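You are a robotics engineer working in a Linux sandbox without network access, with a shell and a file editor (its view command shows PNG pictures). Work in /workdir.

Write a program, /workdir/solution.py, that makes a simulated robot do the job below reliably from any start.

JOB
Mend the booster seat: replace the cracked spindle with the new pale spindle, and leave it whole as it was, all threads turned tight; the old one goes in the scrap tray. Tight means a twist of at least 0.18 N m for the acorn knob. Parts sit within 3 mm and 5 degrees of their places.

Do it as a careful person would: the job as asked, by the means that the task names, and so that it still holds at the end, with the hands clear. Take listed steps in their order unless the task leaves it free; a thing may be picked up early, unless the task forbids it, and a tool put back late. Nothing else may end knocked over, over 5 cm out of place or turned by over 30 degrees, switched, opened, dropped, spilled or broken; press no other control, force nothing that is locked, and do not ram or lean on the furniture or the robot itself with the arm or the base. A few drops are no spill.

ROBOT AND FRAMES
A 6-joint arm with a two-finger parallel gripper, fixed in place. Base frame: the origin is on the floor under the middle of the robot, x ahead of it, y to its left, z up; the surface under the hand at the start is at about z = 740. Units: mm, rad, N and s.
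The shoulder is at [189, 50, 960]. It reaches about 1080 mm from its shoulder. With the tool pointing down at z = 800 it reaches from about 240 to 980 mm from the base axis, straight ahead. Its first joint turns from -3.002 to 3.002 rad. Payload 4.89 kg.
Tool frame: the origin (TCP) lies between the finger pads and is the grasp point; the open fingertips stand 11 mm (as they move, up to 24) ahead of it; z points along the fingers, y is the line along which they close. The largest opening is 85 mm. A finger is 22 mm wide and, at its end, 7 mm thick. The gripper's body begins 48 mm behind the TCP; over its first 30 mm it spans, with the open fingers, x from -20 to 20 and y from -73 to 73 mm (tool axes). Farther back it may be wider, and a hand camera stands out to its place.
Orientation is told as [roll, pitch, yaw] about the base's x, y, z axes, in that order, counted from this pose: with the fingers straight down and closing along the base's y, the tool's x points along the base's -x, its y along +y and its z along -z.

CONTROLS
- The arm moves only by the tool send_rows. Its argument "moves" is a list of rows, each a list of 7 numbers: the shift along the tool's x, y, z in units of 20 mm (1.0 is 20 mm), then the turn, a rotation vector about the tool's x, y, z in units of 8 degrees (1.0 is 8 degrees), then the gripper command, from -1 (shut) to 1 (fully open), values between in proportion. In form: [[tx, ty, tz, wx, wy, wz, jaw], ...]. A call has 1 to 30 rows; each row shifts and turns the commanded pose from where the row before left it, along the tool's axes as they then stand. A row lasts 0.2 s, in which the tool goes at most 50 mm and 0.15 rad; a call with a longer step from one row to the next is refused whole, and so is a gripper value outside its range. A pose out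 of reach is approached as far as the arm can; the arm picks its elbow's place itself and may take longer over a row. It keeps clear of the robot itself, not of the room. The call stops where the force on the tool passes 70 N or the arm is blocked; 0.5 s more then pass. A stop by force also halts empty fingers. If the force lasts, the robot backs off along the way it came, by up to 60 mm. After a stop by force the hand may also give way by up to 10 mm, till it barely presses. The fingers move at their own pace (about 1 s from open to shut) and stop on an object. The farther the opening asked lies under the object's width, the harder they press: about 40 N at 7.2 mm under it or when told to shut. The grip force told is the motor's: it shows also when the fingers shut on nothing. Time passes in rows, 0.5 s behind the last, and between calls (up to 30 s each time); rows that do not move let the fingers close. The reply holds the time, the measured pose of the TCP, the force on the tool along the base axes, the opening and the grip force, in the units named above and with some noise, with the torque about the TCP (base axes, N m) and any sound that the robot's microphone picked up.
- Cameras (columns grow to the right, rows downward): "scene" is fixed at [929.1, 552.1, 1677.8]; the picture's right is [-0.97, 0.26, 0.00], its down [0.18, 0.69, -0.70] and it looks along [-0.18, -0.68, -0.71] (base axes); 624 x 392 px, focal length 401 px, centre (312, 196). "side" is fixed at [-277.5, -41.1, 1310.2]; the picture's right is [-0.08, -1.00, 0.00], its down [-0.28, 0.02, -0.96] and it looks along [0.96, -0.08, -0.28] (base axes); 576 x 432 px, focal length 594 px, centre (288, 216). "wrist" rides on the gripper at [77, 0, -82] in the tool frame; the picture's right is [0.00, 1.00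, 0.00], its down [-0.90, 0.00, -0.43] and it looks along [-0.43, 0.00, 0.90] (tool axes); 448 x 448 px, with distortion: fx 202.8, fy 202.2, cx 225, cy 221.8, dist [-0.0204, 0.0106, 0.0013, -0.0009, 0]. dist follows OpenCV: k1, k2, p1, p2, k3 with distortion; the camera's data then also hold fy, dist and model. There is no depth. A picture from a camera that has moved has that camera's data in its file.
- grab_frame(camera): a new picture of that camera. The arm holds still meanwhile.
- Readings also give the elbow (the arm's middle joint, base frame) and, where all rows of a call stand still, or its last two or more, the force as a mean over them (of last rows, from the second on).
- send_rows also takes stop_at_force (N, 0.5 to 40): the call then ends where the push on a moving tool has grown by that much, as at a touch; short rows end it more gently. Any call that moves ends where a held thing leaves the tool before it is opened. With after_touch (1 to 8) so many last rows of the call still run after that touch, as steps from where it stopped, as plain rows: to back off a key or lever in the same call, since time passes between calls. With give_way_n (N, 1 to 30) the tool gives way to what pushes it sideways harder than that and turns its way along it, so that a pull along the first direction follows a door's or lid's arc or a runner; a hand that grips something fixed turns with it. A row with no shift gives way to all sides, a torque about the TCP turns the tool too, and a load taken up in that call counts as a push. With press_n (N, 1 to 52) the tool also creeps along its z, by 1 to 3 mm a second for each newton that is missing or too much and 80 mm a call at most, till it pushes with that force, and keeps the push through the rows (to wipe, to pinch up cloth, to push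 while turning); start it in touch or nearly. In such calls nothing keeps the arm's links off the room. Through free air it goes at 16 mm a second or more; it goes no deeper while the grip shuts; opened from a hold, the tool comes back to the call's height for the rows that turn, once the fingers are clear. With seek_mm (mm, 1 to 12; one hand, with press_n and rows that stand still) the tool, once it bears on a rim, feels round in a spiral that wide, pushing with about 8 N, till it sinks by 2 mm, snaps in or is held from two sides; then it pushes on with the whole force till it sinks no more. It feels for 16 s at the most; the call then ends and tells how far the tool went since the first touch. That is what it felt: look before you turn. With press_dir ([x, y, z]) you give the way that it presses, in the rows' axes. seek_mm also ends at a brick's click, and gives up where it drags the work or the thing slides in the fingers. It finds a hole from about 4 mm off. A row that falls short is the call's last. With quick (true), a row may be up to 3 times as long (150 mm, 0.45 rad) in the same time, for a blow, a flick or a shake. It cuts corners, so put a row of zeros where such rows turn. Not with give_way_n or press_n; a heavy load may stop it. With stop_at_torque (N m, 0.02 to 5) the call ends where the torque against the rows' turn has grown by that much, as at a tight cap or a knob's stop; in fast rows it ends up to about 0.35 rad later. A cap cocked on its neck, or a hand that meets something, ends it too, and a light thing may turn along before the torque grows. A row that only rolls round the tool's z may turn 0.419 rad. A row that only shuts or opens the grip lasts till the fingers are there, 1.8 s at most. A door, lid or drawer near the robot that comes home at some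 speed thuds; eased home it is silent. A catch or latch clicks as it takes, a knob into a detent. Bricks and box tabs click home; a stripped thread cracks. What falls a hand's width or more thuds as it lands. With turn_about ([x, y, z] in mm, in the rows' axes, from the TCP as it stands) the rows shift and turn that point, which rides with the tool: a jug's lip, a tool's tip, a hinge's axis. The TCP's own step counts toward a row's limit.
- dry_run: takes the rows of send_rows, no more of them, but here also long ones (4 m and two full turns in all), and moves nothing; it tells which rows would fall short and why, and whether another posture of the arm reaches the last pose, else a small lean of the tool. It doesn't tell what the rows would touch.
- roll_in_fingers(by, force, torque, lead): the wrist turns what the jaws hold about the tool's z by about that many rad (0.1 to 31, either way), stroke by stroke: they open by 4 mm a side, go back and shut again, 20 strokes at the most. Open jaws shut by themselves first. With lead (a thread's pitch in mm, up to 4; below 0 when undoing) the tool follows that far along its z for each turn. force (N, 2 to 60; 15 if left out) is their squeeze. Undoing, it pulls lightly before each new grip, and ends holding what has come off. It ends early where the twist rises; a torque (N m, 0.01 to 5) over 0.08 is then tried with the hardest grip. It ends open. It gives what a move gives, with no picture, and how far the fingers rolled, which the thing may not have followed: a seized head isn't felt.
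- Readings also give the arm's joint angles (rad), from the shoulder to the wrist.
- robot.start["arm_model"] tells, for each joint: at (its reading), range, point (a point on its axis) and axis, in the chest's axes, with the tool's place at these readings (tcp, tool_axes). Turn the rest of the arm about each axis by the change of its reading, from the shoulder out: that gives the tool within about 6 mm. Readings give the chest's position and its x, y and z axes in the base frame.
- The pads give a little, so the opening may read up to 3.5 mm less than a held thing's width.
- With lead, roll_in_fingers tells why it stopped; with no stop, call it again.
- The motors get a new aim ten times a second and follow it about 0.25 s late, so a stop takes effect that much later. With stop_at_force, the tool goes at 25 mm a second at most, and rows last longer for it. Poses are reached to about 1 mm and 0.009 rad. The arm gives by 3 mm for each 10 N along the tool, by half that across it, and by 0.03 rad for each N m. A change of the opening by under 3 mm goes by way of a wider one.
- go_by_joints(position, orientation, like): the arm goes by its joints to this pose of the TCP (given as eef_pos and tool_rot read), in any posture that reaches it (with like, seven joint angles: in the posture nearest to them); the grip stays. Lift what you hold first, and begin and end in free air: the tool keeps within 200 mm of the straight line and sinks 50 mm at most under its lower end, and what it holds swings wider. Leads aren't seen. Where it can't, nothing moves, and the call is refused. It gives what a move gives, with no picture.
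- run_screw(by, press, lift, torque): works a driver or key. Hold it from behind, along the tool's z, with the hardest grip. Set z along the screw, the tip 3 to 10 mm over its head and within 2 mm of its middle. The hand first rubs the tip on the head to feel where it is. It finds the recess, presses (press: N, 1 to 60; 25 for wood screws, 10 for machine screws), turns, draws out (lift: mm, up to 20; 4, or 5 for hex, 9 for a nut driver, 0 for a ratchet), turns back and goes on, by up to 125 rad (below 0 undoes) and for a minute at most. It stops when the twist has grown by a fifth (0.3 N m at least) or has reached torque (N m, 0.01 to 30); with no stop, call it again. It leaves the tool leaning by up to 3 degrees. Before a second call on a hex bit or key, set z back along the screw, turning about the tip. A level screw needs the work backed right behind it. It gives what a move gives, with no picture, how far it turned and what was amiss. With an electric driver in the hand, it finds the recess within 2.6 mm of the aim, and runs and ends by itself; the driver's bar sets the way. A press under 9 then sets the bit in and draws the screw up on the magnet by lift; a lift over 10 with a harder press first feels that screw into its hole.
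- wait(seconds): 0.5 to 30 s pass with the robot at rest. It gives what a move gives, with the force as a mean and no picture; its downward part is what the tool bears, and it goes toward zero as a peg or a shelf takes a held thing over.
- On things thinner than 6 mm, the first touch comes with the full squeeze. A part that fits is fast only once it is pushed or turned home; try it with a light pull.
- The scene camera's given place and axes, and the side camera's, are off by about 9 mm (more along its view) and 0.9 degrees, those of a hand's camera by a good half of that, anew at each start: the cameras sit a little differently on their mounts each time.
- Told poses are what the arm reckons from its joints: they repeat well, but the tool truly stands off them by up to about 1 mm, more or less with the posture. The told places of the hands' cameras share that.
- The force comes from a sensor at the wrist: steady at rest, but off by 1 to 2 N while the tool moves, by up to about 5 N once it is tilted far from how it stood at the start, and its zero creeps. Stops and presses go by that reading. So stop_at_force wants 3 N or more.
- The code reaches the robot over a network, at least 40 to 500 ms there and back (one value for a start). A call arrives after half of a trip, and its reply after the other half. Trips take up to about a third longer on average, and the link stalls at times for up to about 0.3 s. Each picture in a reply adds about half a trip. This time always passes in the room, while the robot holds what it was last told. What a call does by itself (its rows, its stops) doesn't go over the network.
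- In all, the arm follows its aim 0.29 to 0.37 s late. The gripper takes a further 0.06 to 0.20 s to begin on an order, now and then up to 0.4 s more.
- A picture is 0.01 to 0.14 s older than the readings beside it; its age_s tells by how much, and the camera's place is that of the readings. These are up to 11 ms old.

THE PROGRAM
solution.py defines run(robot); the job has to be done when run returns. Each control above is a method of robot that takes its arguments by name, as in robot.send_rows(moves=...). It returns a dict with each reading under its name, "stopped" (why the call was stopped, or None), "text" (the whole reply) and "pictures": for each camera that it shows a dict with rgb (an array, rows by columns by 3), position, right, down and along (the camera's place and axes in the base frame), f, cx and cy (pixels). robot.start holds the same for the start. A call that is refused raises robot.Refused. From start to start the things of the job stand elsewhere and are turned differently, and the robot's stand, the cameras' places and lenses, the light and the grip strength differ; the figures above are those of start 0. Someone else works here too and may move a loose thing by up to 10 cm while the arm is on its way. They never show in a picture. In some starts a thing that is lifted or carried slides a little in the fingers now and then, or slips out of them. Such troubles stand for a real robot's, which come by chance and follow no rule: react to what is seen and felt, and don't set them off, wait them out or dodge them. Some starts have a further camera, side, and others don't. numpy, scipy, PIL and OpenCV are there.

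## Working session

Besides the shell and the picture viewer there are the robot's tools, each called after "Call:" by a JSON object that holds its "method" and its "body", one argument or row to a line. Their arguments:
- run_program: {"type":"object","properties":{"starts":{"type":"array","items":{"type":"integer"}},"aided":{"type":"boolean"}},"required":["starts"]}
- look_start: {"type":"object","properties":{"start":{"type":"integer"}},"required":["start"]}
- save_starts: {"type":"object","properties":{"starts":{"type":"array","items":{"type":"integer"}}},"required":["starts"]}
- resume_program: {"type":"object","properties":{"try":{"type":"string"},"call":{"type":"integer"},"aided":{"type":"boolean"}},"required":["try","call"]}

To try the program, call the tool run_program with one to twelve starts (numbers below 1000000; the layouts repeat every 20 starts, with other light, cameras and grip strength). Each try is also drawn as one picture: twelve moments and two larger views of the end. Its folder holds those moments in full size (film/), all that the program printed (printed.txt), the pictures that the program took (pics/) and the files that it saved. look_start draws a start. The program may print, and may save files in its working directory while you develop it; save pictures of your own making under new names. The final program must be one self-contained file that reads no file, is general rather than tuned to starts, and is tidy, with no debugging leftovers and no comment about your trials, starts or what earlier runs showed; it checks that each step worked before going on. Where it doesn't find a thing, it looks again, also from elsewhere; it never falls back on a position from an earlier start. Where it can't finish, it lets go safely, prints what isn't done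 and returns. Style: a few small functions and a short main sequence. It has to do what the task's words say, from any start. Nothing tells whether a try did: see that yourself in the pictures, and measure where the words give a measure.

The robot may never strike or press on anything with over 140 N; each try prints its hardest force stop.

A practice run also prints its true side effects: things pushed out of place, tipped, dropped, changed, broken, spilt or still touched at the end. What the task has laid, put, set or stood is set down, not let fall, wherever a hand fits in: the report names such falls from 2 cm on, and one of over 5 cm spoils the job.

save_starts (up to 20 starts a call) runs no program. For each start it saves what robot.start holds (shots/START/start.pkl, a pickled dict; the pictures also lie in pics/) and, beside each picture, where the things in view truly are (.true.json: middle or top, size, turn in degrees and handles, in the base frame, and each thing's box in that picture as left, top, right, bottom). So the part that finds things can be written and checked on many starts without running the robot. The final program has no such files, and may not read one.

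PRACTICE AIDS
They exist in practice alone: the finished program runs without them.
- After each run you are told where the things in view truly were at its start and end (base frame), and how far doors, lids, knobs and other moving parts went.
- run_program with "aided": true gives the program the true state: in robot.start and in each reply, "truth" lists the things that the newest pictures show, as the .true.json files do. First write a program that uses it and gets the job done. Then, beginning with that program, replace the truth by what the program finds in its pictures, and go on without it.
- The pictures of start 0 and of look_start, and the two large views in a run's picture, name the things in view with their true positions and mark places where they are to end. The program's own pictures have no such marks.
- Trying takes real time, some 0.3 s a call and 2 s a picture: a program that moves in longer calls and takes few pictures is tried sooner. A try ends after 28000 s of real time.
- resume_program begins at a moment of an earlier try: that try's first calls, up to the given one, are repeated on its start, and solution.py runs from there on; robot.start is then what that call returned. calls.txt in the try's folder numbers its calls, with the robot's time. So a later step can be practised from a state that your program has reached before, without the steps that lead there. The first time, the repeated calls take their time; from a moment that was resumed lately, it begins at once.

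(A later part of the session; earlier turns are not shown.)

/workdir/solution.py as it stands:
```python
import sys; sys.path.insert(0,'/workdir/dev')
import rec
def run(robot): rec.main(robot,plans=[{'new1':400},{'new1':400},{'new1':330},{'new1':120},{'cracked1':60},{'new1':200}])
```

```bash
cd /workdir/dev; sed -n 980,1460p prog.py; cat t18.py; cat build.py
```

```text
        if roomy.any():
            return some[roomy.argmax()]
    raise Setback(f"there is no room for the {part.name}")


# ---------------------------------------------------------------- handling parts

# The tool's pose on the part, the part's width there, the length of the way in, and whether the grasp only serves to
# set the part down in a better way.
Grasp = namedtuple("Grasp", "pose width approach interim", defaults=[30, False])

KNOB_GRASP = Grasp(hand(z=32), 28)
RAIL_GRASP = Grasp(hand(z=31, yaw=90), 22, 44)
TOP_GRASP = Grasp(hand(z=135), 12, 42)
SIDE_GRASP = Grasp(hand(z=115, pitch=60) @ shift(z=-11), 12)
HOPS = ((0, 0), (1.3, 0), (-1.3, 0), (0, 1.3), (0, -1.3), (2.6, 0), (-2.6, 0), (3.9, 0), (-3.9, 0))


def ways_to_take(part):
    """Grasps for a loose part, the best first, each with the turn about the part's own axis at which it is used."""
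    upright, yaws = part.pose[2, 2] > 0.5, (0, 45, -45, 90, -90, 135, -135, 180)
    if part.shape is RAIL and upright:
        return [(RAIL_GRASP._replace(pose=shift(x) @ RAIL_GRASP.pose @ turn(z=flip), interim=x != 0), 0)
                for x in (0, 60, -60) for flip in (0, 180)]
    if part.shape is RAIL:
        return [(Grasp(shift(x, 0, width / 2) @ turn(x=90) @ hand(z=z, yaw=yaw), width, interim=x != 0), 0)
                for x, z, width in ((0, 11, 50), (100, 13, 30), (-100, 13, 30)) for yaw in (90, -90)]
    if part.shape is KNOB:
        aslant = [Grasp(hand(z=17, yaw=yaw, pitch=pitch) @ shift(z=-17), 28, interim=True)
                  for yaw, pitch in ((0, 38), (180, -52), (0, 90), (180, -90))]
        return list(product((KNOB_GRASP, aslant[0]), yaws) if upright else product(aslant, [0]))
    shallow = [Grasp(hand(z=z, yaw=yaw, pitch=pitch) @ shift(z=-depth), 14, interim=pitch != 65)
               for z, yaw, pitch, depth in ((90, 0, 65, 23.5), (70, 0, 93, 18), (70, 180, -93, 18),
                                            (35, 0, 93, 18), (105, 180, -93, 19))]
    deep = [SIDE_GRASP] if part.colour is red else [TOP_GRASP, SIDE_GRASP]
    return [*product(deep, yaws), *product(shallow, [0])]


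def reach_for(bench, part, grasp):
    """Bring the open hand along its z to the grasp, and see that the part is still there."""
    arm, tool = bench.arm, part.pose @ grasp.pose
    arm.move(tool @ shift(z=-grasp.approach - 3))
    arm.move(tool @ shift(z=-grasp.approach))
    require(not arm.feel(tool, 5), f"the fingers met something on their way to the {part.name}")
    found = bench.track(part, [bench.look()], 3)
    miss = as_six(inv(tool) @ part.pose @ grasp.pose)[:3] / ([4, 1, 2] if part.fallen else 1)
    require(found and norm(miss) < 2.5, f"the {part.name} is not between the fingers")


def take(bench, part, grasp):
    """Reach for the part and shut the fingers on it."""
    arm = bench.arm
    if arm.opening != grasp.width + 20:
        arm.grip(grasp.width + 20)
    reach_for(bench, part, grasp)
    arm.grip(0)
    require(abs(arm.width - grasp.width) < 4, f"the fingers did not shut on the {part.name}")
    x, _, z = (inv(arm.pose) @ part.pose @ grasp.pose)[:3, 3]
    part.put(arm.pose @ shift(x, 0, z) @ inv(grasp.pose), arm)


def lift(bench, height, force):
    """Draw the held part straight up; returns whether it came."""
    stuck = bench.arm.feel(shift(z=height) @ bench.arm.pose, force)
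    bench.check_hold()
    return not stuck


def draw_out(bench, height, holder):
    """Lift the held part out of its place, or leave it there if it sticks."""
    part, tool = bench.held, bench.arm.pose
    if not lift(bench, height, 8 if holder else 12):
        bench.arm.feel(tool, 8)
        part.put(holder.pose @ part.home if holder else part.pose, holder)
        raise Setback(f"the {part.name} does not come out")


def lower(bench, goal, gap, force=4):
    """Lower the held part onto the goal pose from gap above it; returns how high above it the part stopped."""
    part = bench.held
    tool = goal @ inv(part.offset)
    for height in (gap + 5, gap + 2, gap):
        bench.arm.move(shift(z=height) @ tool)
    bench.arm.feel(shift(z=-10) @ tool, force)
    bench.check_hold()
    note("lowered", part, (part.pose - goal)[2, 3], part.pose, [])
    return (part.pose - goal)[2, 3]


def mate(bench, part, gap, force, low, high):
    """Lower the held part into its place until it stops between these heights; from a rim, try a little to the side.

    A knob is given its first turn at once, which lets it settle on its stud; it is also in its place if it then resists
    a light pull. The rail, once it is over the studs, is pressed harder, so that the tapers guide it.
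    """
    arm, seat = bench.arm, bench.seat
    for x, y in HOPS:
        goal = shift(*apply(turn(z=lean_and_yaw(arm.pose)[1]), [x, y, 0])) @ seat.pose @ part.home
        if part.shape is KNOB:
            goal = goal @ turn(z=bearing(part.pose[:2, 0]) - bearing(goal[:2, 0]))
        height = lower(bench, goal, gap, force)
        started = part.shape is KNOB and height > low
        if started:
            arm.spin(STROKE, press_n=3, stop_at_torque=0.25)
        if part.shape is RAIL and 2 < height < 32:
            arm.feel(shift(z=-height - 6) @ arm.pose, 14)
        found = bench.track(seat, [bench.look()], 2)
        height = (part.pose - goal)[2, 3]
        note("mate", part, height, None, [])
        if low < height < high:
            return
        came = lift(bench, gap + 5 - height, 4 if started else 15)
        if started and not came:
            return
        if started:
            arm.spin(-STROKE / 2 - arm.roll)
        require(found, "the seat is not where it was")
    raise Setback(f"the {part.name} does not go into its place")


def release(bench, pose, holder, clearance, retreat=50):
    """Let go of the held part, which rests at the pose, and draw the hand back."""
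    arm = bench.arm
    bench.held.put(pose, holder)
    arm.grip(round(arm.width) + clearance)
    arm.move(arm.pose @ shift(z=-retreat))


def park(bench, part):
    """Set the held part down on the bench, upright if it can stand and the grasp allows it."""
    pitch = np.degrees(np.arccos(np.clip(-part.offset[2, 2], -1, 1)))
    yaws = (0, -45, -85) if part.shape is RAIL else (0,) if pitch < 20 else (0, 90, -90)
    lies = part.shape is SPINDLE or pitch > 70
    lying = resting(part.shape, 92.7 if part.shape is SPINDLE else 90)
    spot = free_spot(bench, part, turned(0, np.subtract(yaws, 180), lying) if lies else turned(0, yaws))
    bench.look(shift(z=30) @ spot @ inv(part.offset))
    if abs(lower(bench, spot, 12)) > 9:
        bench.bad_spots.append(spot[:2, 3])
        raise Setback(f"the {part.name} did not come down on the bench")
    release(bench, spot, None, 20)
    part.fallen = lies


def pick_up(bench, part):
    """Take a loose part from the side that leaves the hand most room; returns the grasp."""
    if not part.fallen:
        bench.arm.grip(60)
        locate(bench, part)
    ways = ways_to_take(part)
    tools, openings = zip(*[(part.pose @ turn(z=yaw) @ grasp.pose, grasp.width + 20) for grasp, yaw in ways])
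    grasp, yaw = ways[bench.roomiest(tools, openings, part)]
    opening = grasp.width + 20
    part.put(part.pose @ turn(z=yaw))
    hovers = [part.pose @ grasp.pose @ shift(z=-grasp.approach - 30)]
    if grasp is TOP_GRASP:
        sides = [hovers[0] @ turn(z=angle) for angle in (90, -90)]
        hovers.insert(0, sides[bench.roomiest(sides, opening, part)])
    bench.arm.grip(opening)
    bench.sight(part, *hovers)
    take(bench, part, grasp)
    draw_out(bench, 22, None)
    return grasp


def fetch(bench, part):
    """Get the part into the hand as it is needed on the seat, setting it down in between where it lies badly."""
    for _ in range(3):
        if bench.held is part:
            park(bench, part)
        if not pick_up(bench, part).interim:
            return
    raise Setback(f"the {part.name} cannot be taken in the right way")


def back_off(bench):
    """Get clear of whatever the hand may touch."""
    arm = bench.arm
    arm.grip(arm.opening)
    with suppress(Setback):
        bench.check_hold()
    if bench.held:
        arm.feel(shift(z=40) @ arm.pose, 10)
    else:
        arm.grip(max(arm.opening, min(round(arm.width) + 14, 85)))
        arm.feel(arm.pose @ shift(z=-50), 10)


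def let_go(bench):
    """Set down what the hand still holds, and get clear."""
    arm, part = bench.arm, bench.held
    with suppress(*bench.setbacks):
        back_off(bench)
        if bench.held is bench.new and -part.offset[2, 2] > 0.9:
            bench.travel(shift(z=40) @ bench.stand.pose @ inv(part.offset))
        elif bench.held:
            park(bench, part)
    if bench.held:
        arm.feel(shift(z=BENCH - arm.pose[2, 3]) @ arm.pose)
        part.put(part.pose)
        back_off(bench)


# ---------------------------------------------------------------- the knobs' threads

def regrip_knob(bench, knob, height, roll, opening):
    """Open, turn the wrist back to this angle, centre it on the post at this height above the knob's place, shut."""
    arm = bench.arm
    place = bench.seat.pose @ shift(z=height) @ knob.home @ KNOB_GRASP.pose
    arm.grip(38)
    if arm.pose[2, 3] < place[2, 3] - 4:
        arm.move(shift(z=(place - arm.pose)[2, 3]) @ arm.pose)
    arm.spin(roll - arm.roll)
    tool = shift(*place[:3, 3]) @ turn(z=lean_and_yaw(arm.pose)[1]) @ turn(y=180)
    miss = as_six(inv(arm.pose) @ tool)
    if norm(miss[:3]) > 0.8 or norm(miss[3:]) > 0.6:
        arm.send([miss])
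    arm.grip(opening)
    if abs(arm.width - KNOB_GRASP.width) > 4:
        bench.lose(knob)
        raise Setback(f"the fingers did not shut on the {knob.name}")


def unscrew(bench, knob):
    """Turn the knob off its post, and end holding it."""
    arm = bench.arm
    arm.grip(38)
    bench.sight(knob, knob.pose @ hand(0, 20, 80))
    reach_for(bench, knob, KNOB_GRASP._replace(approach=26))
    for stroke in range(16):
        free = (stroke + 1) * STROKE_LEAD > THREAD_LENGTH
        regrip_knob(bench, knob, min(stroke * STROKE_LEAD, THREAD_LENGTH), STROKE / 2, 0 if free or not stroke else 23)
        arm.spin(-STROKE, -STROKE_LEAD)
        if free:
            knob.put(arm.pose @ inv(KNOB_GRASP.pose), arm)
            if lift(bench, 12, 4):
                arm.spin(-arm.roll, -6)
                return
            knob.put(bench.seat.pose @ knob.home, bench.seat)
    raise Setback(f"the {knob.name} does not come off")


def tighten(bench, knob):
    """Turn a started knob down; it has to go the thread's length and then hold the twist without giving."""
    arm, angle = bench.arm, STROKE
    for stroke in range(1, 6):
        regrip_knob(bench, knob, THREAD_LENGTH - stroke * STROKE_LEAD, -STROKE / 2, 23)
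        stopped = arm.spin(STROKE, press_n=3, stop_at_torque=0.25)
        angle += arm.roll + STROKE / 2
        if stopped:
            break
    regrip_knob(bench, knob, 0, 0, 23)
    for _ in range(4):
        arm.reading, arm.opening = bench.robot.roll_in_fingers(by=15, force=15, torque=TIGHT, lead=1), 42
        rolled = np.degrees(arm.reading.get("fingers rolled", 0))
        angle += rolled
        tight = "torque" in (arm.reading["stopped"] or "") and rolled < 10
        if tight:
            break
    note("turns", knob, angle / 360, None, [])
    require(tight and angle / 360 > THREAD_LENGTH - 2, f"the {knob.name} does not run home")
    arm.move(arm.pose @ shift(z=-30))


# ---------------------------------------------------------------- the steps of the job

def survey(bench):
    seat, loose = bench.seat, (bench.tray, bench.new)
    views = measure_seat(bench)
    bench.cracked = find_crack(bench, views[2])
    bench.cracked.name, bench.cracked.keeper, bench.new.home = "cracked spindle", bench.tray, bench.cracked.home
    bench.overviews = views[:1]
    for radius, places in ((400, [(-250, -110), (200, -130), (370, -110)]), (600, [(250, 30), (-250, 30)])):
        bench.overviews += [bench.look(seat.pose @ hand(x, y, 380)) for x, y in places]
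        if all(find(bench, thing, bench.overviews, seat.pose[:2, 3], radius) for thing in loose):
            break
    else:
        raise Setback("the tray and the new spindle were not both found")
    bench.references = bench.overviews[::-1] + views[1:]


def set_aside(bench, part, take_off):
    """Put a part of the seat on the bench; also one that has fallen on the seat or leans on it."""
    if part.holder is bench.seat:
        take_off(bench, part)
    elif part.holder is None and part.middle[2] > BENCH + 40:
        pick_up(bench, part)
    if bench.held is part:
        park(bench, part)


def take_off_knobs(bench):
    for knob in bench.knobs:
        set_aside(bench, knob, unscrew)


def lift_rail(bench, rail):
    bench.arm.grip(60)
    bench.sight(rail, rail.pose @ RAIL_GRASP.pose @ shift(z=-73))
    take(bench, rail, RAIL_GRASP)
    draw_out(bench, 80, bench.seat)
    bench.sight(bench.seat, None)


def take_off_rail(bench):
    set_aside(bench, bench.rail, lift_rail)


def pull_cracked_spindle(bench):
    arm, seat, spindle = bench.arm, bench.seat, bench.cracked
    arm.grip(60)
    bench.sight(spindle, spindle.pose @ shift(y=-70) @ SIDE_GRASP.pose)
    take(bench, spindle, SIDE_GRASP)
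    draw_out(bench, 32, seat)
    bench.move(seat.pose @ shift(0, -70, 10) @ inv(seat.pose) @ arm.pose)


def lay_in_tray(bench, spindle):
    """Lay the held spindle along the tray, foot first."""
    arm, tray = bench.arm, bench.tray
    foot_down = turn(x=-80) @ shift(z=-SPINDLE_LENGTH / 2) @ inv(spindle.offset)
    tools = [shift(0, lean / 4, TRAY_FLOOR + 12) @ turn(x=lean) @ turn(z=yaw) @ foot_down
             for lean in (0, 15, -15, 30, -30) for yaw in (90, -90)]
    tool = tools[bench.roomiest([tray.pose @ tool for tool in tools], 24, tray)]
    bench.carry(tray.pose @ shift(z=65) @ tool)
    bench.sight(tray, None)
    arm.move(tray.pose @ shift(z=30) @ tool)
    arm.feel(tray.pose @ shift(z=-15) @ tool, 3)
    bench.check_hold()
    bench.sight(tray, None)
    release(bench, spindle.pose, None, 12, 60)


def in_tray(bench):
    """Whether the picture shows a spindle's worth of dark wood inside the tray."""
    tray, step = bench.tray, 2
    bench.travel(pulled_in(bench.facing(tray.pose[:3, 3]) @ hand(0, -40, 230)))
    bench.arm.grip(85)
    view = bench.look()
    require(bench.track(tray, [view]), "the tray is not where it was")
    grid = np.dstack(np.meshgrid(np.arange(-92, 93, step), np.arange(-42, 43, step))) @ tray.pose[:2, :2].T
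    wood = plan_view([view], [view.evidence(red)], grid + tray.pose[:2, 3], BENCH + TRAY_FLOOR + 8) > 0.5
    note("in tray", None, wood.sum() * step ** 2, None, [])
    return wood.sum() * step ** 2 > 900


def scrap_cracked_spindle(bench):
    spindle = bench.cracked
    if spindle.holder is bench.seat:
        locate(bench, bench.tray)
        pull_cracked_spindle(bench)
    elif bench.held is not spindle:
        if (abs(apply(inv(bench.tray.pose), spindle.middle)) < (60, 45, 25)).all() and in_tray(bench):
            return
        pick_up(bench, spindle)
    lay_in_tray(bench, spindle)
    if not in_tray(bench):
        bench.lose(spindle)
        raise Setback("the cracked spindle is not in the tray")


def misplaced(bench, parts):
    """Look at the seat from two sides; returns those of the parts that do not sit in their places."""
    seat, wrong = bench.seat, []
    bench.arm.grip(85)
    views = [bench.look(seat.pose @ hand(x, -110, 300, 0, 35)) for x in (60, -60)]
    require(bench.track(seat, views), "the seat is not where it was")
    for part in parts:
        slack = (0, 0, 0, 2, 2, 0) if part.shape is SPINDLE else (0, 0, 4, 0, 0, 0)
        pose, share = fit(part.shape, part.pose, views, slack, bench.others(part))
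        miss = as_six(inv(part.pose) @ pose)
        note("inspect", part, share, pose, views, miss)
        if share < (0.35 if part.shape is KNOB else 0.55) or miss[2] > 3 or norm(miss[3:]) > 5:
            wrong.append(part)
    return wrong


def insert_new_spindle(bench):
    """A narrow grip means that the spindle has slid to its thin end; how far is then felt on the seat's top."""
    arm, seat, spindle = bench.arm, bench.seat, bench.new
    if spindle.holder is seat:
        return
    if bench.held is not spindle:
        fetch(bench, spindle)
    in_front = seat.pose @ shift(0, -60, SEAT_TOP - SOCKET_FLOOR) @ spindle.home
    bench.carry(shift(z=45) @ in_front @ inv(spindle.offset))
    if arm.width < 11:
        spindle.put(shift(z=-lower(bench, in_front, 40, 3)) @ spindle.pose, arm)
        lift(bench, 30, 12)
    bench.move(seat.pose @ shift(z=34) @ spindle.home @ inv(spindle.offset))
    bench.sight(seat, None)
    mate(bench, spindle, 26, 4, -5, 11)
    release(bench, seat.pose @ spindle.home, seat, 15)
    if misplaced(bench, [spindle]):
        bench.lose(spindle)
        raise Setback("the new spindle does not stand in its socket")


def bring_over_posts(bench, rail):
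    seat = bench.seat
    bench.sight(seat, seat.pose @ shift(0, -45, 76) @ rail.home @ inv(rail.offset))
    bench.arm.move(seat.pose @ shift(z=70) @ rail.home @ inv(rail.offset))
    bench.sight(seat, None)


def put_on_rail(bench):
    """A rail that was taken lying flat is only threaded on the posts, and then taken again from above."""
    seat, rail = bench.seat, bench.rail
    if rail.holder is None:
        fetch(bench, rail)
    if bench.held is rail and rail.offset[2, 2] > -0.5:
        bring_over_posts(bench, rail)
        require(lower(bench, seat.pose @ shift(z=36) @ rail.home, 10, 5) < -5, "the rail does not go onto the posts")
        release(bench, seat.pose @ rail.home, seat, 34)
    if rail.holder is seat:
        lift_rail(bench, rail)
    bring_over_posts(bench, rail)
    mate(bench, rail, 46, 5, -3, 3)
    release(bench, seat.pose @ rail.home, seat, 22)


def screw_on(bench, knob):
    arm, seat = bench.arm, bench.seat
    if knob.holder is seat:
        unscrew(bench, knob)
    fetch(bench, knob)
    views = [bench.look(seat.pose @ shift(z=30) @ knob.home @ inv(knob.offset))]
    arm.spin(-STROKE / 2 - arm.roll)
    require(bench.track(seat, views + [bench.look()]), "the seat is not where it was")
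    mate(bench, knob, STUD_LENGTH + 3.5, 3, THREAD_LENGTH - 3.5, THREAD_LENGTH + 2.5)
    knob.put(seat.pose @ knob.home, seat)
    require(not seat.lost, "the seat is not where it was")
    tighten(bench, knob)


def screw_on_left_knob(bench):
    screw_on(bench, bench.knobs[1])


def screw_on_right_knob(bench):
    screw_on(bench, bench.knobs[0])


def check_the_seat(bench):
    """See that each part sits in its place, and take the hand well away."""
    wrong = misplaced(bench, [part for part in bench.things if part.holder is bench.seat])
    bench.travel(pulled_in(bench.seat.pose @ hand(0, -150, 400)))
    require(not wrong, "out of place: " + ", ".join(part.name for part in wrong))


def attempt(bench, step):
    """Do a step; after a setback get clear, find again what was lost, and go on with it."""
    for number in range(TRIES):
        try:
            if number:
                bench.seat.lost |= bool(bench.arm.reading["stopped"] and bench.overviews)
                back_off(bench)
            for thing in bench.things:
                if thing.lost:
                    locate(bench, thing)
            step(bench)
            return True
        except bench.setbacks as setback:
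            print(f"{step.__name__}: {setback}")
    return False


def run(robot):
    bench = Bench(robot)
    steps = [survey, take_off_knobs, take_off_rail, scrap_cracked_spindle, insert_new_spindle, put_on_rail,
             screw_on_left_knob, screw_on_right_knob, check_the_seat]
    while steps and attempt(bench, steps[0]):
        steps.pop(0)
    if steps:
        let_go(bench)
        print("Not done:", ", ".join(step.__name__.replace("_", " ") for step in steps))
    else:
        print("The seat is mended and the cracked spindle lies in the tray.")
from fl import *
import warnings; warnings.simplefilter('ignore')
from multiprocessing import Pool
C=cases(sys.argv[1] if len(sys.argv)>1 else '*')
def one(i):
    c=C[i]; b,p,vs=bench_of(c); n=len(b.references); t0=time.time(); it=iter(vs[:n]+(vs[n:] or vs[:2])); N={}
    b.arm.grip=lambda w:0; b.look=lambda pose=None:next(it); b.aloft=lambda p:p
    prog.note=lambda tag,th,share,pose,views,*a:N.__setitem__(tag,(share,pose) if views else a[0])
    ok=find_fallen(b,p); s='%-7s %d %-5s %2.0fs'%(c['run'][4:],c['n'],c['name'][:5],time.time()-t0)
    s+=''.join('  %s %.2f e%.0f tilt %d/%.0f'%(k,N[k][0],*err(c,N[k][1])) for k in('changed','fallen'))+(' HOME' if p.holder else '' if ok else ' LOST')
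    if ok and not p.holder and 0:
        ways=ways_to_take(p); tools,op=zip(*[(p.pose@turn(z=yaw)@g.pose,g.width+20) for g,yaw in ways]); r=np.minimum(b.room(tools,op,p),20); s+='  room %.0f at %d/%d'%(r.max(),r.argmax(),len(r))
    return s,p.pose
if __name__=='__main__':
    cv2.setNumThreads(1)
    with Pool(2) as P: out=P.map(one,range(len(C)),1)
    print('\n'.join(o[0] for o in out)); pickle.dump(out,open('data/t18.pk','wb'))
# build.py : prog.py without its note() lines -> ../solution.py
import re
s=open('/workdir/dev/prog.py').read()
s=s.replace('def note(*args):\n    pass\n\n\n','')
s=re.sub(r'^ *note\(.*\)\n','',s,flags=re.M)
assert 'note(' not in s
compile(s,'solution.py','exec'); open('/workdir/solution.py','w').write(s); print(s.count('\n'),'lines, longest',max(map(len,s.split('\n'))))
```

```bash
cd /workdir/dev; cp prog.py prog_v18_unfinished.py; cp prog_v17.py prog.py; python3 build.py; cd /workdir; python3 -m pyflakes solution.py 2>/dev/null; grep -n "open(\|pickle\|truth\|import os" solution.py
```

```text
1421 lines, longest 120
```

Call:
{"method": "run_program", "body": {
  "starts": [100,101,102,103,104,105,106,107,108,109,110,111]
}}

```text
start 100: the program ran to its end; ended at 843 s after 386 calls; force stops 0; side effects: none; picture: runs/039_start100/film.png
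truly, at the start (base frame, mm): dark spindle middle [729.0, -145.0, 875.0], turned -135.0 degrees; pale spindle middle [541.0, -445.0, 825.0], turned -127.0 degrees; dark spindle middle [670.0, -204.0, 875.0], turned -135.0 degrees; dark spindle middle [640.0, -234.0, 875.0], turned -135.0 degrees; comb rail middle [685.0, -189.0, 964.0], turned -135.0 degrees; acorn knob middle [759.0, -115.0, 986.0], turned -135.0 degrees; acorn knob middle [610.0, -264.0, 986.0], turned -135.0 degrees; cracked spindle middle [699.0, -175.0, 875.0], turned -135.0 degrees; scrap top [891.0, 43.0, 744.0], turned -133.0 degrees; booster seat middle [629.0, -134.0, 860.0], turned -135.0 degrees
truly, at the end (base frame, mm): dark spindle middle [728.0, -146.0, 875.0], turned -135.0 degrees; pale spindle middle [698.0, -175.0, 875.0], turned -114.0 degrees; dark spindle middle [669.0, -205.0, 875.0], turned -135.0 degrees; dark spindle middle [639.0, -235.0, 875.0], turned -135.0 degrees; comb rail middle [683.0, -191.0, 964.0], turned -135.0 degrees; acorn knob middle [758.0, -116.0, 986.0], turned 151.0 degrees; acorn knob middle [609.0, -264.0, 986.0], turned 155.0 degrees; cracked spindle middle [891.0, 45.0, 752.0], turned -41.0 degrees; scrap top [890.0, 44.0, 744.0], turned -132.0 degrees; booster seat middle [628.0, -134.0, 860.0], turned -135.0 degrees
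screw_on_left_knob: the left knob is not between the fingers
The seat is mended and the cracked spindle lies in the tray.

start 101: the program ran to its end; ended at 884 s after 381 calls; force stops 0; side effects: none; picture: runs/039_start101/film.png
truly, at the start (base frame, mm): dark spindle middle [694.0, -180.0, 875.0], turned -135.0 degrees; pale spindle middle [396.0, -358.0, 825.0], turned -102.0 degrees; dark spindle middle [634.0, -240.0, 875.0], turned -135.0 degrees; dark spindle middle [605.0, -269.0, 875.0], turned -135.0 degrees; comb rail middle [649.0, -225.0, 964.0], turned -135.0 degrees; acorn knob middle [723.0, -150.0, 986.0], turned -135.0 degrees; acorn knob middle [575.0, -299.0, 986.0], turned -135.0 degrees; cracked spindle middle [664.0, -210.0, 875.0], turned -135.0 degrees; scrap top [856.0, 7.0, 744.0], turned -133.0 degrees
truly, at the end (base frame, mm): dark spindle middle [694.0, -180.0, 875.0], turned -135.0 degrees; pale spindle middle [664.0, -210.0, 875.0], turned -102.0 degrees; dark spindle middle [635.0, -240.0, 875.0], turned -135.0 degrees; dark spindle middle [605.0, -269.0, 875.0], turned -135.0 degrees; comb rail middle [650.0, -225.0, 964.0], turned -135.0 degrees; acorn knob middle [724.0, -150.0, 986.0], turned 62.0 degrees; acorn knob middle [576.0, -299.0, 986.0], turned 152.0 degrees; cracked spindle middle [858.0, 7.0, 752.0], turned -44.0 degrees; scrap top [856.0, 7.0, 744.0], turned -133.0 degrees; booster seat middle [594.0, -169.0, 860.0], turned -135.0 degrees
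screw_on_right_knob: the right knob is not where it was
The seat is mended and the cracked spindle lies in the tray.

start 102: the program ran to its end; ended at 889 s after 372 calls; force stops 0; side effects: none; picture: runs/039_start102/film.png
truly, at the start (base frame, mm): dark spindle middle [800.0, -216.0, 875.0], turned -135.0 degrees; pale spindle middle [591.0, -393.0, 825.0], turned -123.0 degrees; dark spindle middle [740.0, -275.0, 875.0], turned -135.0 degrees; dark spindle middle [711.0, -305.0, 875.0], turned -135.0 degrees; comb rail middle [755.0, -260.0, 964.0], turned -135.0 degrees; acorn knob middle [829.0, -186.0, 986.0], turned -135.0 degrees; acorn knob middle [681.0, -334.0, 986.0], turned -135.0 degrees; cracked spindle middle [770.0, -245.0, 875.0], turned -135.0 degrees; scrap top [962.0, -28.0, 744.0], turned -133.0 degrees
truly, at the end (base frame, mm): dark spindle middle [801.0, -215.0, 875.0], turned -135.0 degrees; pale spindle middle [771.0, -245.0, 875.0], turned -123.0 degrees; dark spindle middle [741.0, -275.0, 875.0], turned -135.0 degrees; dark spindle middle [711.0, -304.0, 875.0], turned -135.0 degrees; comb rail middle [756.0, -260.0, 964.0], turned -135.0 degrees; acorn knob middle [830.0, -186.0, 986.0], turned 65.0 degrees; acorn knob middle [682.0, -334.0, 986.0], turned 13.0 degrees; cracked spindle middle [985.0, -42.0, 752.0], turned 150.0 degrees; scrap top [960.0, -26.0, 744.0], turned -132.0 degrees; booster seat middle [700.0, -204.0, 860.0], turned -135.0 degrees
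The seat is mended and the cracked spindle lies in the tray.

start 103: the program ran to its end; ended at 864 s after 377 calls; force stops 0; side effects: none; picture: runs/039_start103/film.png
truly, at the start (base frame, mm): dark spindle middle [694.0, -251.0, 875.0], turned -135.0 degrees; pale spindle middle [451.0, -463.0, 825.0], turned -120.0 degrees; dark spindle middle [634.0, -310.0, 875.0], turned -135.0 degrees; dark spindle middle [605.0, -340.0, 875.0], turned -135.0 degrees; comb rail middle [649.0, -295.0, 964.0], turned -135.0 degrees; acorn knob middle [723.0, -221.0, 986.0], turned -135.0 degrees; acorn knob middle [575.0, -370.0, 986.0], turned -135.0 degrees; cracked spindle middle [664.0, -281.0, 875.0], turned -135.0 degrees; scrap top [856.0, -63.0, 744.0], turned -133.0 degrees
truly, at the end (base frame, mm): dark spindle middle [694.0, -250.0, 875.0], turned -135.0 degrees; pale spindle middle [664.0, -280.0, 875.0], turned -120.0 degrees; dark spindle middle [634.0, -310.0, 875.0], turned -135.0 degrees; dark spindle middle [605.0, -340.0, 875.0], turned -135.0 degrees; comb rail middle [649.0, -295.0, 964.0], turned -135.0 degrees; acorn knob middle [724.0, -221.0, 986.0], turned 71.0 degrees; acorn knob middle [575.0, -369.0, 986.0], turned 151.0 degrees; cracked spindle middle [852.0, -58.0, 752.0], turned -42.0 degrees; scrap top [856.0, -64.0, 744.0], turned -133.0 degrees; booster seat middle [593.0, -239.0, 860.0], turned -135.0 degrees
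take_off_rail: the arm did not get to its place
The seat is mended and the cracked spindle lies in the tray.

start 104: the program ran to its end; ended at 868 s after 369 calls; force stops 0; side effects: none; picture: runs/039_start104/film.png
truly, at the start (base frame, mm): dark spindle middle [729.0, -145.0, 875.0], turned -135.0 degrees; pale spindle middle [503.0, -442.0, 825.0], turned -137.0 degrees; dark spindle middle [670.0, -204.0, 875.0], turned -135.0 degrees; dark spindle middle [640.0, -234.0, 875.0], turned -135.0 degrees; comb rail middle [685.0, -189.0, 964.0], turned -135.0 degrees; acorn knob middle [759.0, -115.0, 986.0], turned -135.0 degrees; acorn knob middle [610.0, -264.0, 986.0], turned -135.0 degrees; cracked spindle middle [699.0, -175.0, 875.0], turned -135.0 degrees; scrap top [891.0, 43.0, 744.0], turned -133.0 degrees
truly, at the end (base frame, mm): dark spindle middle [732.0, -144.0, 875.0], turned -135.0 degrees; pale spindle middle [702.0, -174.0, 875.0], turned -136.0 degrees; dark spindle middle [673.0, -204.0, 875.0], turned -135.0 degrees; dark spindle middle [643.0, -233.0, 875.0], turned -135.0 degrees; comb rail middle [688.0, -189.0, 964.0], turned -135.0 degrees; acorn knob middle [761.0, -114.0, 986.0], turned 89.0 degrees; acorn knob middle [614.0, -263.0, 986.0], turned -76.0 degrees; cracked spindle middle [894.0, 43.0, 752.0], turned -41.0 degrees; scrap top [890.0, 44.0, 744.0], turned -132.0 degrees; booster seat middle [631.0, -133.0, 860.0], turned -135.0 degrees
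The seat is mended and the cracked spindle lies in the tray.

start 105: the program ran to its end; ended at 778 s after 368 calls; force stops 0; side effects: none; picture: runs/039_start105/film.png
truly, at the start (base frame, mm): dark spindle middle [800.0, -216.0, 875.0], turned -135.0 degrees; pale spindle middle [583.0, -485.0, 825.0], turned -127.0 degrees; dark spindle middle [740.0, -275.0, 875.0], turned -135.0 degrees; dark spindle middle [711.0, -305.0, 875.0], turned -135.0 degrees; comb rail middle [755.0, -260.0, 964.0], turned -135.0 degrees; acorn knob middle [829.0, -186.0, 986.0], turned -135.0 degrees; acorn knob middle [681.0, -334.0, 986.0], turned -135.0 degrees; cracked spindle middle [770.0, -245.0, 875.0], turned -135.0 degrees; scrap top [962.0, -28.0, 744.0], turned -133.0 degrees; booster seat middle [699.0, -204.0, 860.0], turned -135.0 degrees; spindle stand middle [583.0, -485.0, 752.0], turned -127.0 degrees
truly, at the end (base frame, mm): dark spindle middle [801.0, -215.0, 875.0], turned -134.0 degrees; pale spindle middle [772.0, -245.0, 875.0], turned -127.0 degrees; dark spindle middle [742.0, -275.0, 875.0], turned -134.0 degrees; dark spindle middle [713.0, -305.0, 875.0], turned -134.0 degrees; comb rail middle [757.0, -260.0, 964.0], turned -135.0 degrees; acorn knob middle [831.0, -185.0, 986.0], turned 76.0 degrees; acorn knob middle [684.0, -335.0, 986.0], turned 4.0 degrees; cracked spindle middle [985.0, -46.0, 752.0], turned 149.0 degrees; scrap top [960.0, -27.0, 744.0], turned -132.0 degrees; booster seat middle [701.0, -205.0, 860.0], turned -134.0 degrees
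The seat is mended and the cracked spindle lies in the tray.

start 106: the program ran to its end; ended at 956 s after 386 calls; force stops 0; side effects: none; picture: runs/039_start106/film.png
truly, at the start (base frame, mm): dark spindle middle [623.0, -180.0, 875.0], turned -135.0 degrees; pale spindle middle [457.0, -397.0, 825.0], turned -162.0 degrees; dark spindle middle [564.0, -240.0, 875.0], turned -135.0 degrees; dark spindle middle [534.0, -269.0, 875.0], turned -135.0 degrees; comb rail middle [578.0, -225.0, 964.0], turned -135.0 degrees; acorn knob middle [653.0, -150.0, 986.0], turned -135.0 degrees; acorn knob middle [504.0, -299.0, 986.0], turned -135.0 degrees; cracked spindle middle [593.0, -210.0, 875.0], turned -135.0 degrees; scrap top [785.0, 7.0, 744.0], turned -133.0 degrees; booster seat middle [523.0, -169.0, 860.0], turned -135.0 degrees
truly, at the end (base frame, mm): dark spindle middle [623.0, -183.0, 875.0], turned -135.0 degrees; pale spindle middle [593.0, -212.0, 875.0], turned -162.0 degrees; dark spindle middle [563.0, -242.0, 875.0], turned -135.0 degrees; dark spindle middle [533.0, -271.0, 875.0], turned -135.0 degrees; comb rail middle [578.0, -227.0, 964.0], turned -135.0 degrees; acorn knob middle [653.0, -154.0, 986.0], turned 34.0 degrees; acorn knob middle [503.0, -301.0, 986.0], turned -69.0 degrees; cracked spindle middle [785.0, 5.0, 752.0], turned -43.0 degrees; scrap top [785.0, 7.0, 744.0], turned -133.0 degrees; booster seat middle [523.0, -171.0, 860.0], turned -135.0 degrees
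The seat is mended and the cracked spindle lies in the tray.

start 107: the program ran to its end; ended at 863 s after 372 calls; force stops 0; side effects: none; picture: runs/039_start107/film.png
truly, at the start (base frame, mm): dark spindle middle [729.0, -286.0, 875.0], turned -135.0 degrees; pale spindle middle [660.0, -505.0, 825.0], turned -155.0 degrees; dark spindle middle [670.0, -346.0, 875.0], turned -135.0 degrees; dark spindle middle [640.0, -375.0, 875.0], turned -135.0 degrees; comb rail middle [685.0, -331.0, 964.0], turned -135.0 degrees; acorn knob middle [759.0, -257.0, 986.0], turned -135.0 degrees; acorn knob middle [610.0, -405.0, 986.0], turned -135.0 degrees; cracked spindle middle [699.0, -316.0, 875.0], turned -135.0 degrees; scrap top [891.0, -99.0, 744.0], turned -133.0 degrees; booster seat middle [629.0, -275.0, 860.0], turned -135.0 degrees
truly, at the end (base frame, mm): dark spindle middle [728.0, -288.0, 875.0], turned -135.0 degrees; pale spindle middle [698.0, -317.0, 875.0], turned 158.0 degrees; dark spindle middle [668.0, -347.0, 875.0], turned -135.0 degrees; dark spindle middle [638.0, -376.0, 875.0], turned -135.0 degrees; comb rail middle [683.0, -332.0, 964.0], turned -135.0 degrees; acorn knob middle [758.0, -258.0, 986.0], turned 149.0 degrees; acorn knob middle [608.0, -406.0, 986.0], turned 150.0 degrees; cracked spindle middle [893.0, -98.0, 752.0], turned -40.0 degrees; scrap top [890.0, -97.0, 744.0], turned -132.0 degrees; booster seat middle [628.0, -276.0, 860.0], turned -135.0 degrees
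The seat is mended and the cracked spindle lies in the tray.

start 108: the program ran to its end; ended at 808 s after 379 calls; force stops 0; side effects: none; picture: runs/039_start108/film.png
truly, at the start (base frame, mm): dark spindle middle [658.0, -216.0, 875.0], turned -135.0 degrees; pale spindle middle [462.0, -399.0, 825.0], turned -149.0 degrees; dark spindle middle [599.0, -275.0, 875.0], turned -135.0 degrees; dark spindle middle [569.0, -305.0, 875.0], turned -135.0 degrees; comb rail middle [614.0, -260.0, 964.0], turned -135.0 degrees; acorn knob middle [688.0, -186.0, 986.0], turned -135.0 degrees; acorn knob middle [540.0, -334.0, 986.0], turned -135.0 degrees; cracked spindle middle [629.0, -245.0, 875.0], turned -135.0 degrees; scrap top [820.0, -28.0, 744.0], turned -133.0 degrees
truly, at the end (base frame, mm): dark spindle middle [659.0, -215.0, 875.0], turned -135.0 degrees; pale spindle middle [629.0, -245.0, 875.0], turned -149.0 degrees; dark spindle middle [600.0, -275.0, 875.0], turned -135.0 degrees; dark spindle middle [570.0, -305.0, 875.0], turned -135.0 degrees; comb rail middle [614.0, -260.0, 964.0], turned -135.0 degrees; acorn knob middle [688.0, -185.0, 986.0], turned 158.0 degrees; acorn knob middle [541.0, -335.0, 986.0], turned 6.0 degrees; cracked spindle middle [817.0, -23.0, 752.0], turned -42.0 degrees; scrap top [820.0, -28.0, 744.0], turned -133.0 degrees; booster seat middle [558.0, -204.0, 860.0], turned -135.0 degrees
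The seat is mended and the cracked spindle lies in the tray.

start 109: the program ran to its end; ended at 812 s after 368 calls; force stops 0; side effects: none; picture: runs/039_start109/film.png
truly, at the start (base frame, mm): dark spindle middle [764.0, -180.0, 875.0], turned -135.0 degrees; pale spindle middle [590.0, -486.0, 825.0], turned -168.0 degrees; dark spindle middle [705.0, -240.0, 875.0], turned -135.0 degrees; dark spindle middle [675.0, -269.0, 875.0], turned -135.0 degrees; comb rail middle [720.0, -225.0, 964.0], turned -135.0 degrees; acorn knob middle [794.0, -150.0, 986.0], turned -135.0 degrees; acorn knob middle [646.0, -299.0, 986.0], turned -135.0 degrees; cracked spindle middle [735.0, -210.0, 875.0], turned -135.0 degrees; scrap top [926.0, 7.0, 744.0], turned -133.0 degrees
truly, at the end (base frame, mm): dark spindle middle [764.0, -182.0, 875.0], turned -136.0 degrees; pale spindle middle [735.0, -211.0, 875.0], turned 179.0 degrees; dark spindle middle [704.0, -241.0, 875.0], turned -136.0 degrees; dark spindle middle [674.0, -270.0, 875.0], turned -136.0 degrees; comb rail middle [720.0, -226.0, 964.0], turned -136.0 degrees; acorn knob middle [794.0, -152.0, 986.0], turned 151.0 degrees; acorn knob middle [644.0, -299.0, 986.0], turned 151.0 degrees; cracked spindle middle [949.0, -7.0, 752.0], turned 151.0 degrees; scrap top [924.0, 9.0, 744.0], turned -132.0 degrees; booster seat middle [664.0, -170.0, 860.0], turned -136.0 degrees
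The seat is mended and the cracked spindle lies in the tray.

start 110: the program ran to its end; ended at 876 s after 369 calls; force stops 0; side effects: none; picture: runs/039_start110/film.png
truly, at the start (base frame, mm): dark spindle middle [835.0, -251.0, 875.0], turned -135.0 degrees; pale spindle middle [623.0, -442.0, 825.0], turned -164.0 degrees; dark spindle middle [776.0, -310.0, 875.0], turned -135.0 degrees; dark spindle middle [746.0, -340.0, 875.0], turned -135.0 degrees; comb rail middle [791.0, -295.0, 964.0], turned -135.0 degrees; acorn knob middle [865.0, -221.0, 986.0], turned -135.0 degrees; acorn knob middle [716.0, -370.0, 986.0], turned -135.0 degrees; cracked spindle middle [805.0, -281.0, 875.0], turned -135.0 degrees; scrap top [997.0, -63.0, 744.0], turned -133.0 degrees
truly, at the end (base frame, mm): dark spindle middle [835.0, -252.0, 875.0], turned -135.0 degrees; pale spindle middle [805.0, -282.0, 875.0], turned -150.0 degrees; dark spindle middle [775.0, -311.0, 875.0], turned -135.0 degrees; dark spindle middle [746.0, -341.0, 875.0], turned -135.0 degrees; comb rail middle [791.0, -297.0, 964.0], turned -135.0 degrees; acorn knob middle [865.0, -222.0, 986.0], turned 156.0 degrees; acorn knob middle [716.0, -370.0, 986.0], turned 158.0 degrees; cracked spindle middle [1015.0, -86.0, 752.0], turned -55.0 degrees; scrap top [995.0, -62.0, 744.0], turned -134.0 degrees; booster seat middle [735.0, -240.0, 860.0], turned -135.0 degrees
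The seat is mended and the cracked spindle lies in the tray.

start 111: the program ran to its end; ended at 744 s after 306 calls; force stops 0; side effects: none; picture: runs/039_start111/film.png
truly, at the start (base frame, mm): dark spindle middle [764.0, -322.0, 875.0], turned -135.0 degrees; pale spindle middle [527.0, -502.0, 825.0], turned -163.0 degrees; dark spindle middle [705.0, -381.0, 875.0], turned -135.0 degrees; dark spindle middle [675.0, -411.0, 875.0], turned -135.0 degrees; comb rail middle [720.0, -366.0, 964.0], turned -135.0 degrees; acorn knob middle [794.0, -292.0, 986.0], turned -135.0 degrees; acorn knob middle [646.0, -440.0, 986.0], turned -135.0 degrees; cracked spindle middle [735.0, -351.0, 875.0], turned -135.0 degrees; scrap top [926.0, -134.0, 744.0], turned -133.0 degrees
truly, at the end (base frame, mm): dark spindle middle [763.0, -322.0, 875.0], turned -135.0 degrees; pale spindle middle [867.0, -14.0, 748.0], turned -50.0 degrees; dark spindle middle [704.0, -381.0, 875.0], turned -135.0 degrees; dark spindle middle [674.0, -411.0, 875.0], turned -135.0 degrees; comb rail middle [567.0, -626.0, 765.0], turned -135.0 degrees; acorn knob middle [769.0, -107.0, 757.0], turned 9.0 degrees; acorn knob middle [448.0, -416.0, 757.0], turned 29.0 degrees; cracked spindle middle [927.0, -135.0, 752.0], turned -40.0 degrees; scrap top [925.0, -133.0, 744.0], turned -132.0 degrees; scrap tray middle [925.0, -133.0, 752.0], turned -132.0 degrees
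insert_new_spindle: stopped in row 8: the held thing left the tool; the commanded pose is now the measured one
insert_new_spindle: stopped in row 6: the held thing left the tool; the commanded pose is now the measured one
insert_new_spindle: there is no room for the hand
insert_new_spindle: there is no room for the hand
insert_new_spindle: there is no room for the hand
insert_new_spindle: there is no room for the hand
insert_new_spindle: there is no room for the hand
insert_new_spindle: there is no room for the hand
Not done: insert new spindle, put on rail, screw on left knob, screw on right knob, check the seat
```

View /workdir/runs/039_start111/film.png

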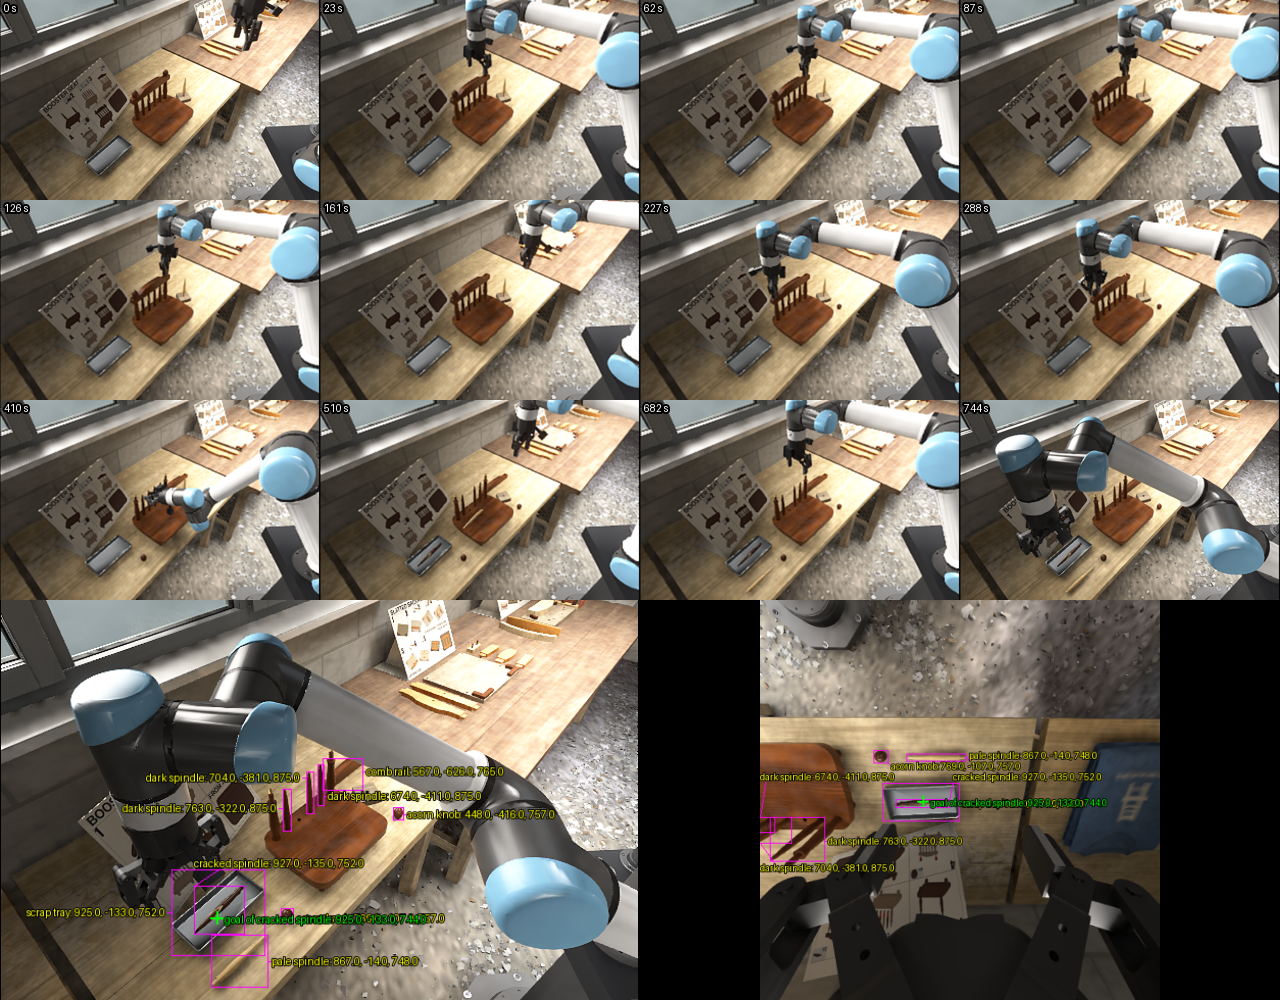

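```bash
cd /workdir/runs/039_start111; ls; ls pics | wc -l; cat /workdir/dev/calls.py; sed -n 170,260p calls.txt | cut -c1-220
```

```text
calls.txt
film
film.png
pics
printed.txt
solution.py
120
import sys,rec
from tools import *
L=rec.load(sys.argv[1]); T=chair_true(int(sys.argv[1].split('start')[1]))
for i in range(int(sys.argv[2]),min(len(L),int(sys.argv[3])+1)):
    n,k,r=L[i]
    if 'eef_pos' not in r: print(i,n); continue
    P=inv(T)@tool(r); l,y=lean_and_yaw(P)
    print(i,n[:4],{a[-6:]:b for a,b in k.items() if a!='moves'},len(k.get('moves',[])),r['time_s'],P[:3,3].round(1),'yaw %.0f lean %.0f'%(y-90,norm(l)),r['force'],r['width'],(r.get('stopped') or '')[:50])
170 416.8 s send_rows
171 421.8 s send_rows
172 428.2 s send_rows
173 428.6 s grab_frame
174 430.5 s send_rows
175 433.1 s send_rows
176 433.6 s grab_frame
177 435.7 s send_rows
178 437.3 s send_rows
179 439.0 s send_rows
180 443.3 s send_rows
181 445.4 s send_rows
182 445.9 s grab_frame
183 448.2 s send_rows
184 449.9 s send_rows
185 454.0 s send_rows
186 454.5 s grab_frame
187 456.5 s send_rows
188 460.1 s send_rows
189 464.7 s send_rows
190 465.2 s grab_frame
191 467.3 s send_rows
192 471.1 s send_rows
193 475.7 s send_rows
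194 476.2 s grab_frame
195 478.0 s send_rows
196 479.5 s send_rows
197 482.2 s send_rows
198 482.7 s grab_frame
199 484.8 s send_rows
200 486.8 s send_rows
201 488.7 s send_rows
202 491.9 s send_rows
203 493.1 s send_rows
204 494.8 s send_rows
205 497.9 s send_rows
206 499.8 s send_rows
207 500.4 s grab_frame
208 503.3 s send_rows
209 506.6 s send_rows
210 507.0 s grab_frame
211 509.5 s send_rows
212 510.1 s grab_frame
213 514.0 s send_rows
214 514.5 s grab_frame
215 517.5 s send_rows
216 518.0 s grab_frame
217 521.6 s send_rows
218 522.2 s grab_frame
219 526.9 s send_rows
220 527.5 s grab_frame
221 532.1 s send_rows
222 532.6 s grab_frame
223 535.4 s send_rows
224 536.0 s grab_frame
225 550.3 s send_rows
226 550.7 s grab_frame
227 552.9 s send_rows
228 553.4 s grab_frame
229 565.7 s send_rows
230 569.4 s send_rows
231 576.1 s send_rows
232 576.6 s grab_frame
233 578.5 s send_rows
234 580.0 s send_rows
235 582.2 s send_rows
236 582.8 s grab_frame
237 585.0 s send_rows
238 587.0 s send_rows
239 589.5 s send_rows
240 595.4 s send_rows
241 606.5 s send_rows
242 607.1 s grab_frame
243 608.8 s send_rows
244 610.3 s send_rows
245 611.8 s send_rows
246 613.6 s send_rows
247 615.8 s send_rows
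248 617.5 s send_rows
249 619.5 s send_rows
250 621.0 s send_rows
251 623.1 s send_rows
252 624.5 s send_rows
253 625.0 s grab_frame
254 626.8 s send_rows
255 628.3 s send_rows
256 630.6 s send_rows
257 631.0 s grab_frame
258 633.3 s send_rows
259 635.3 s send_rows
260 637.6 s send_rows
```

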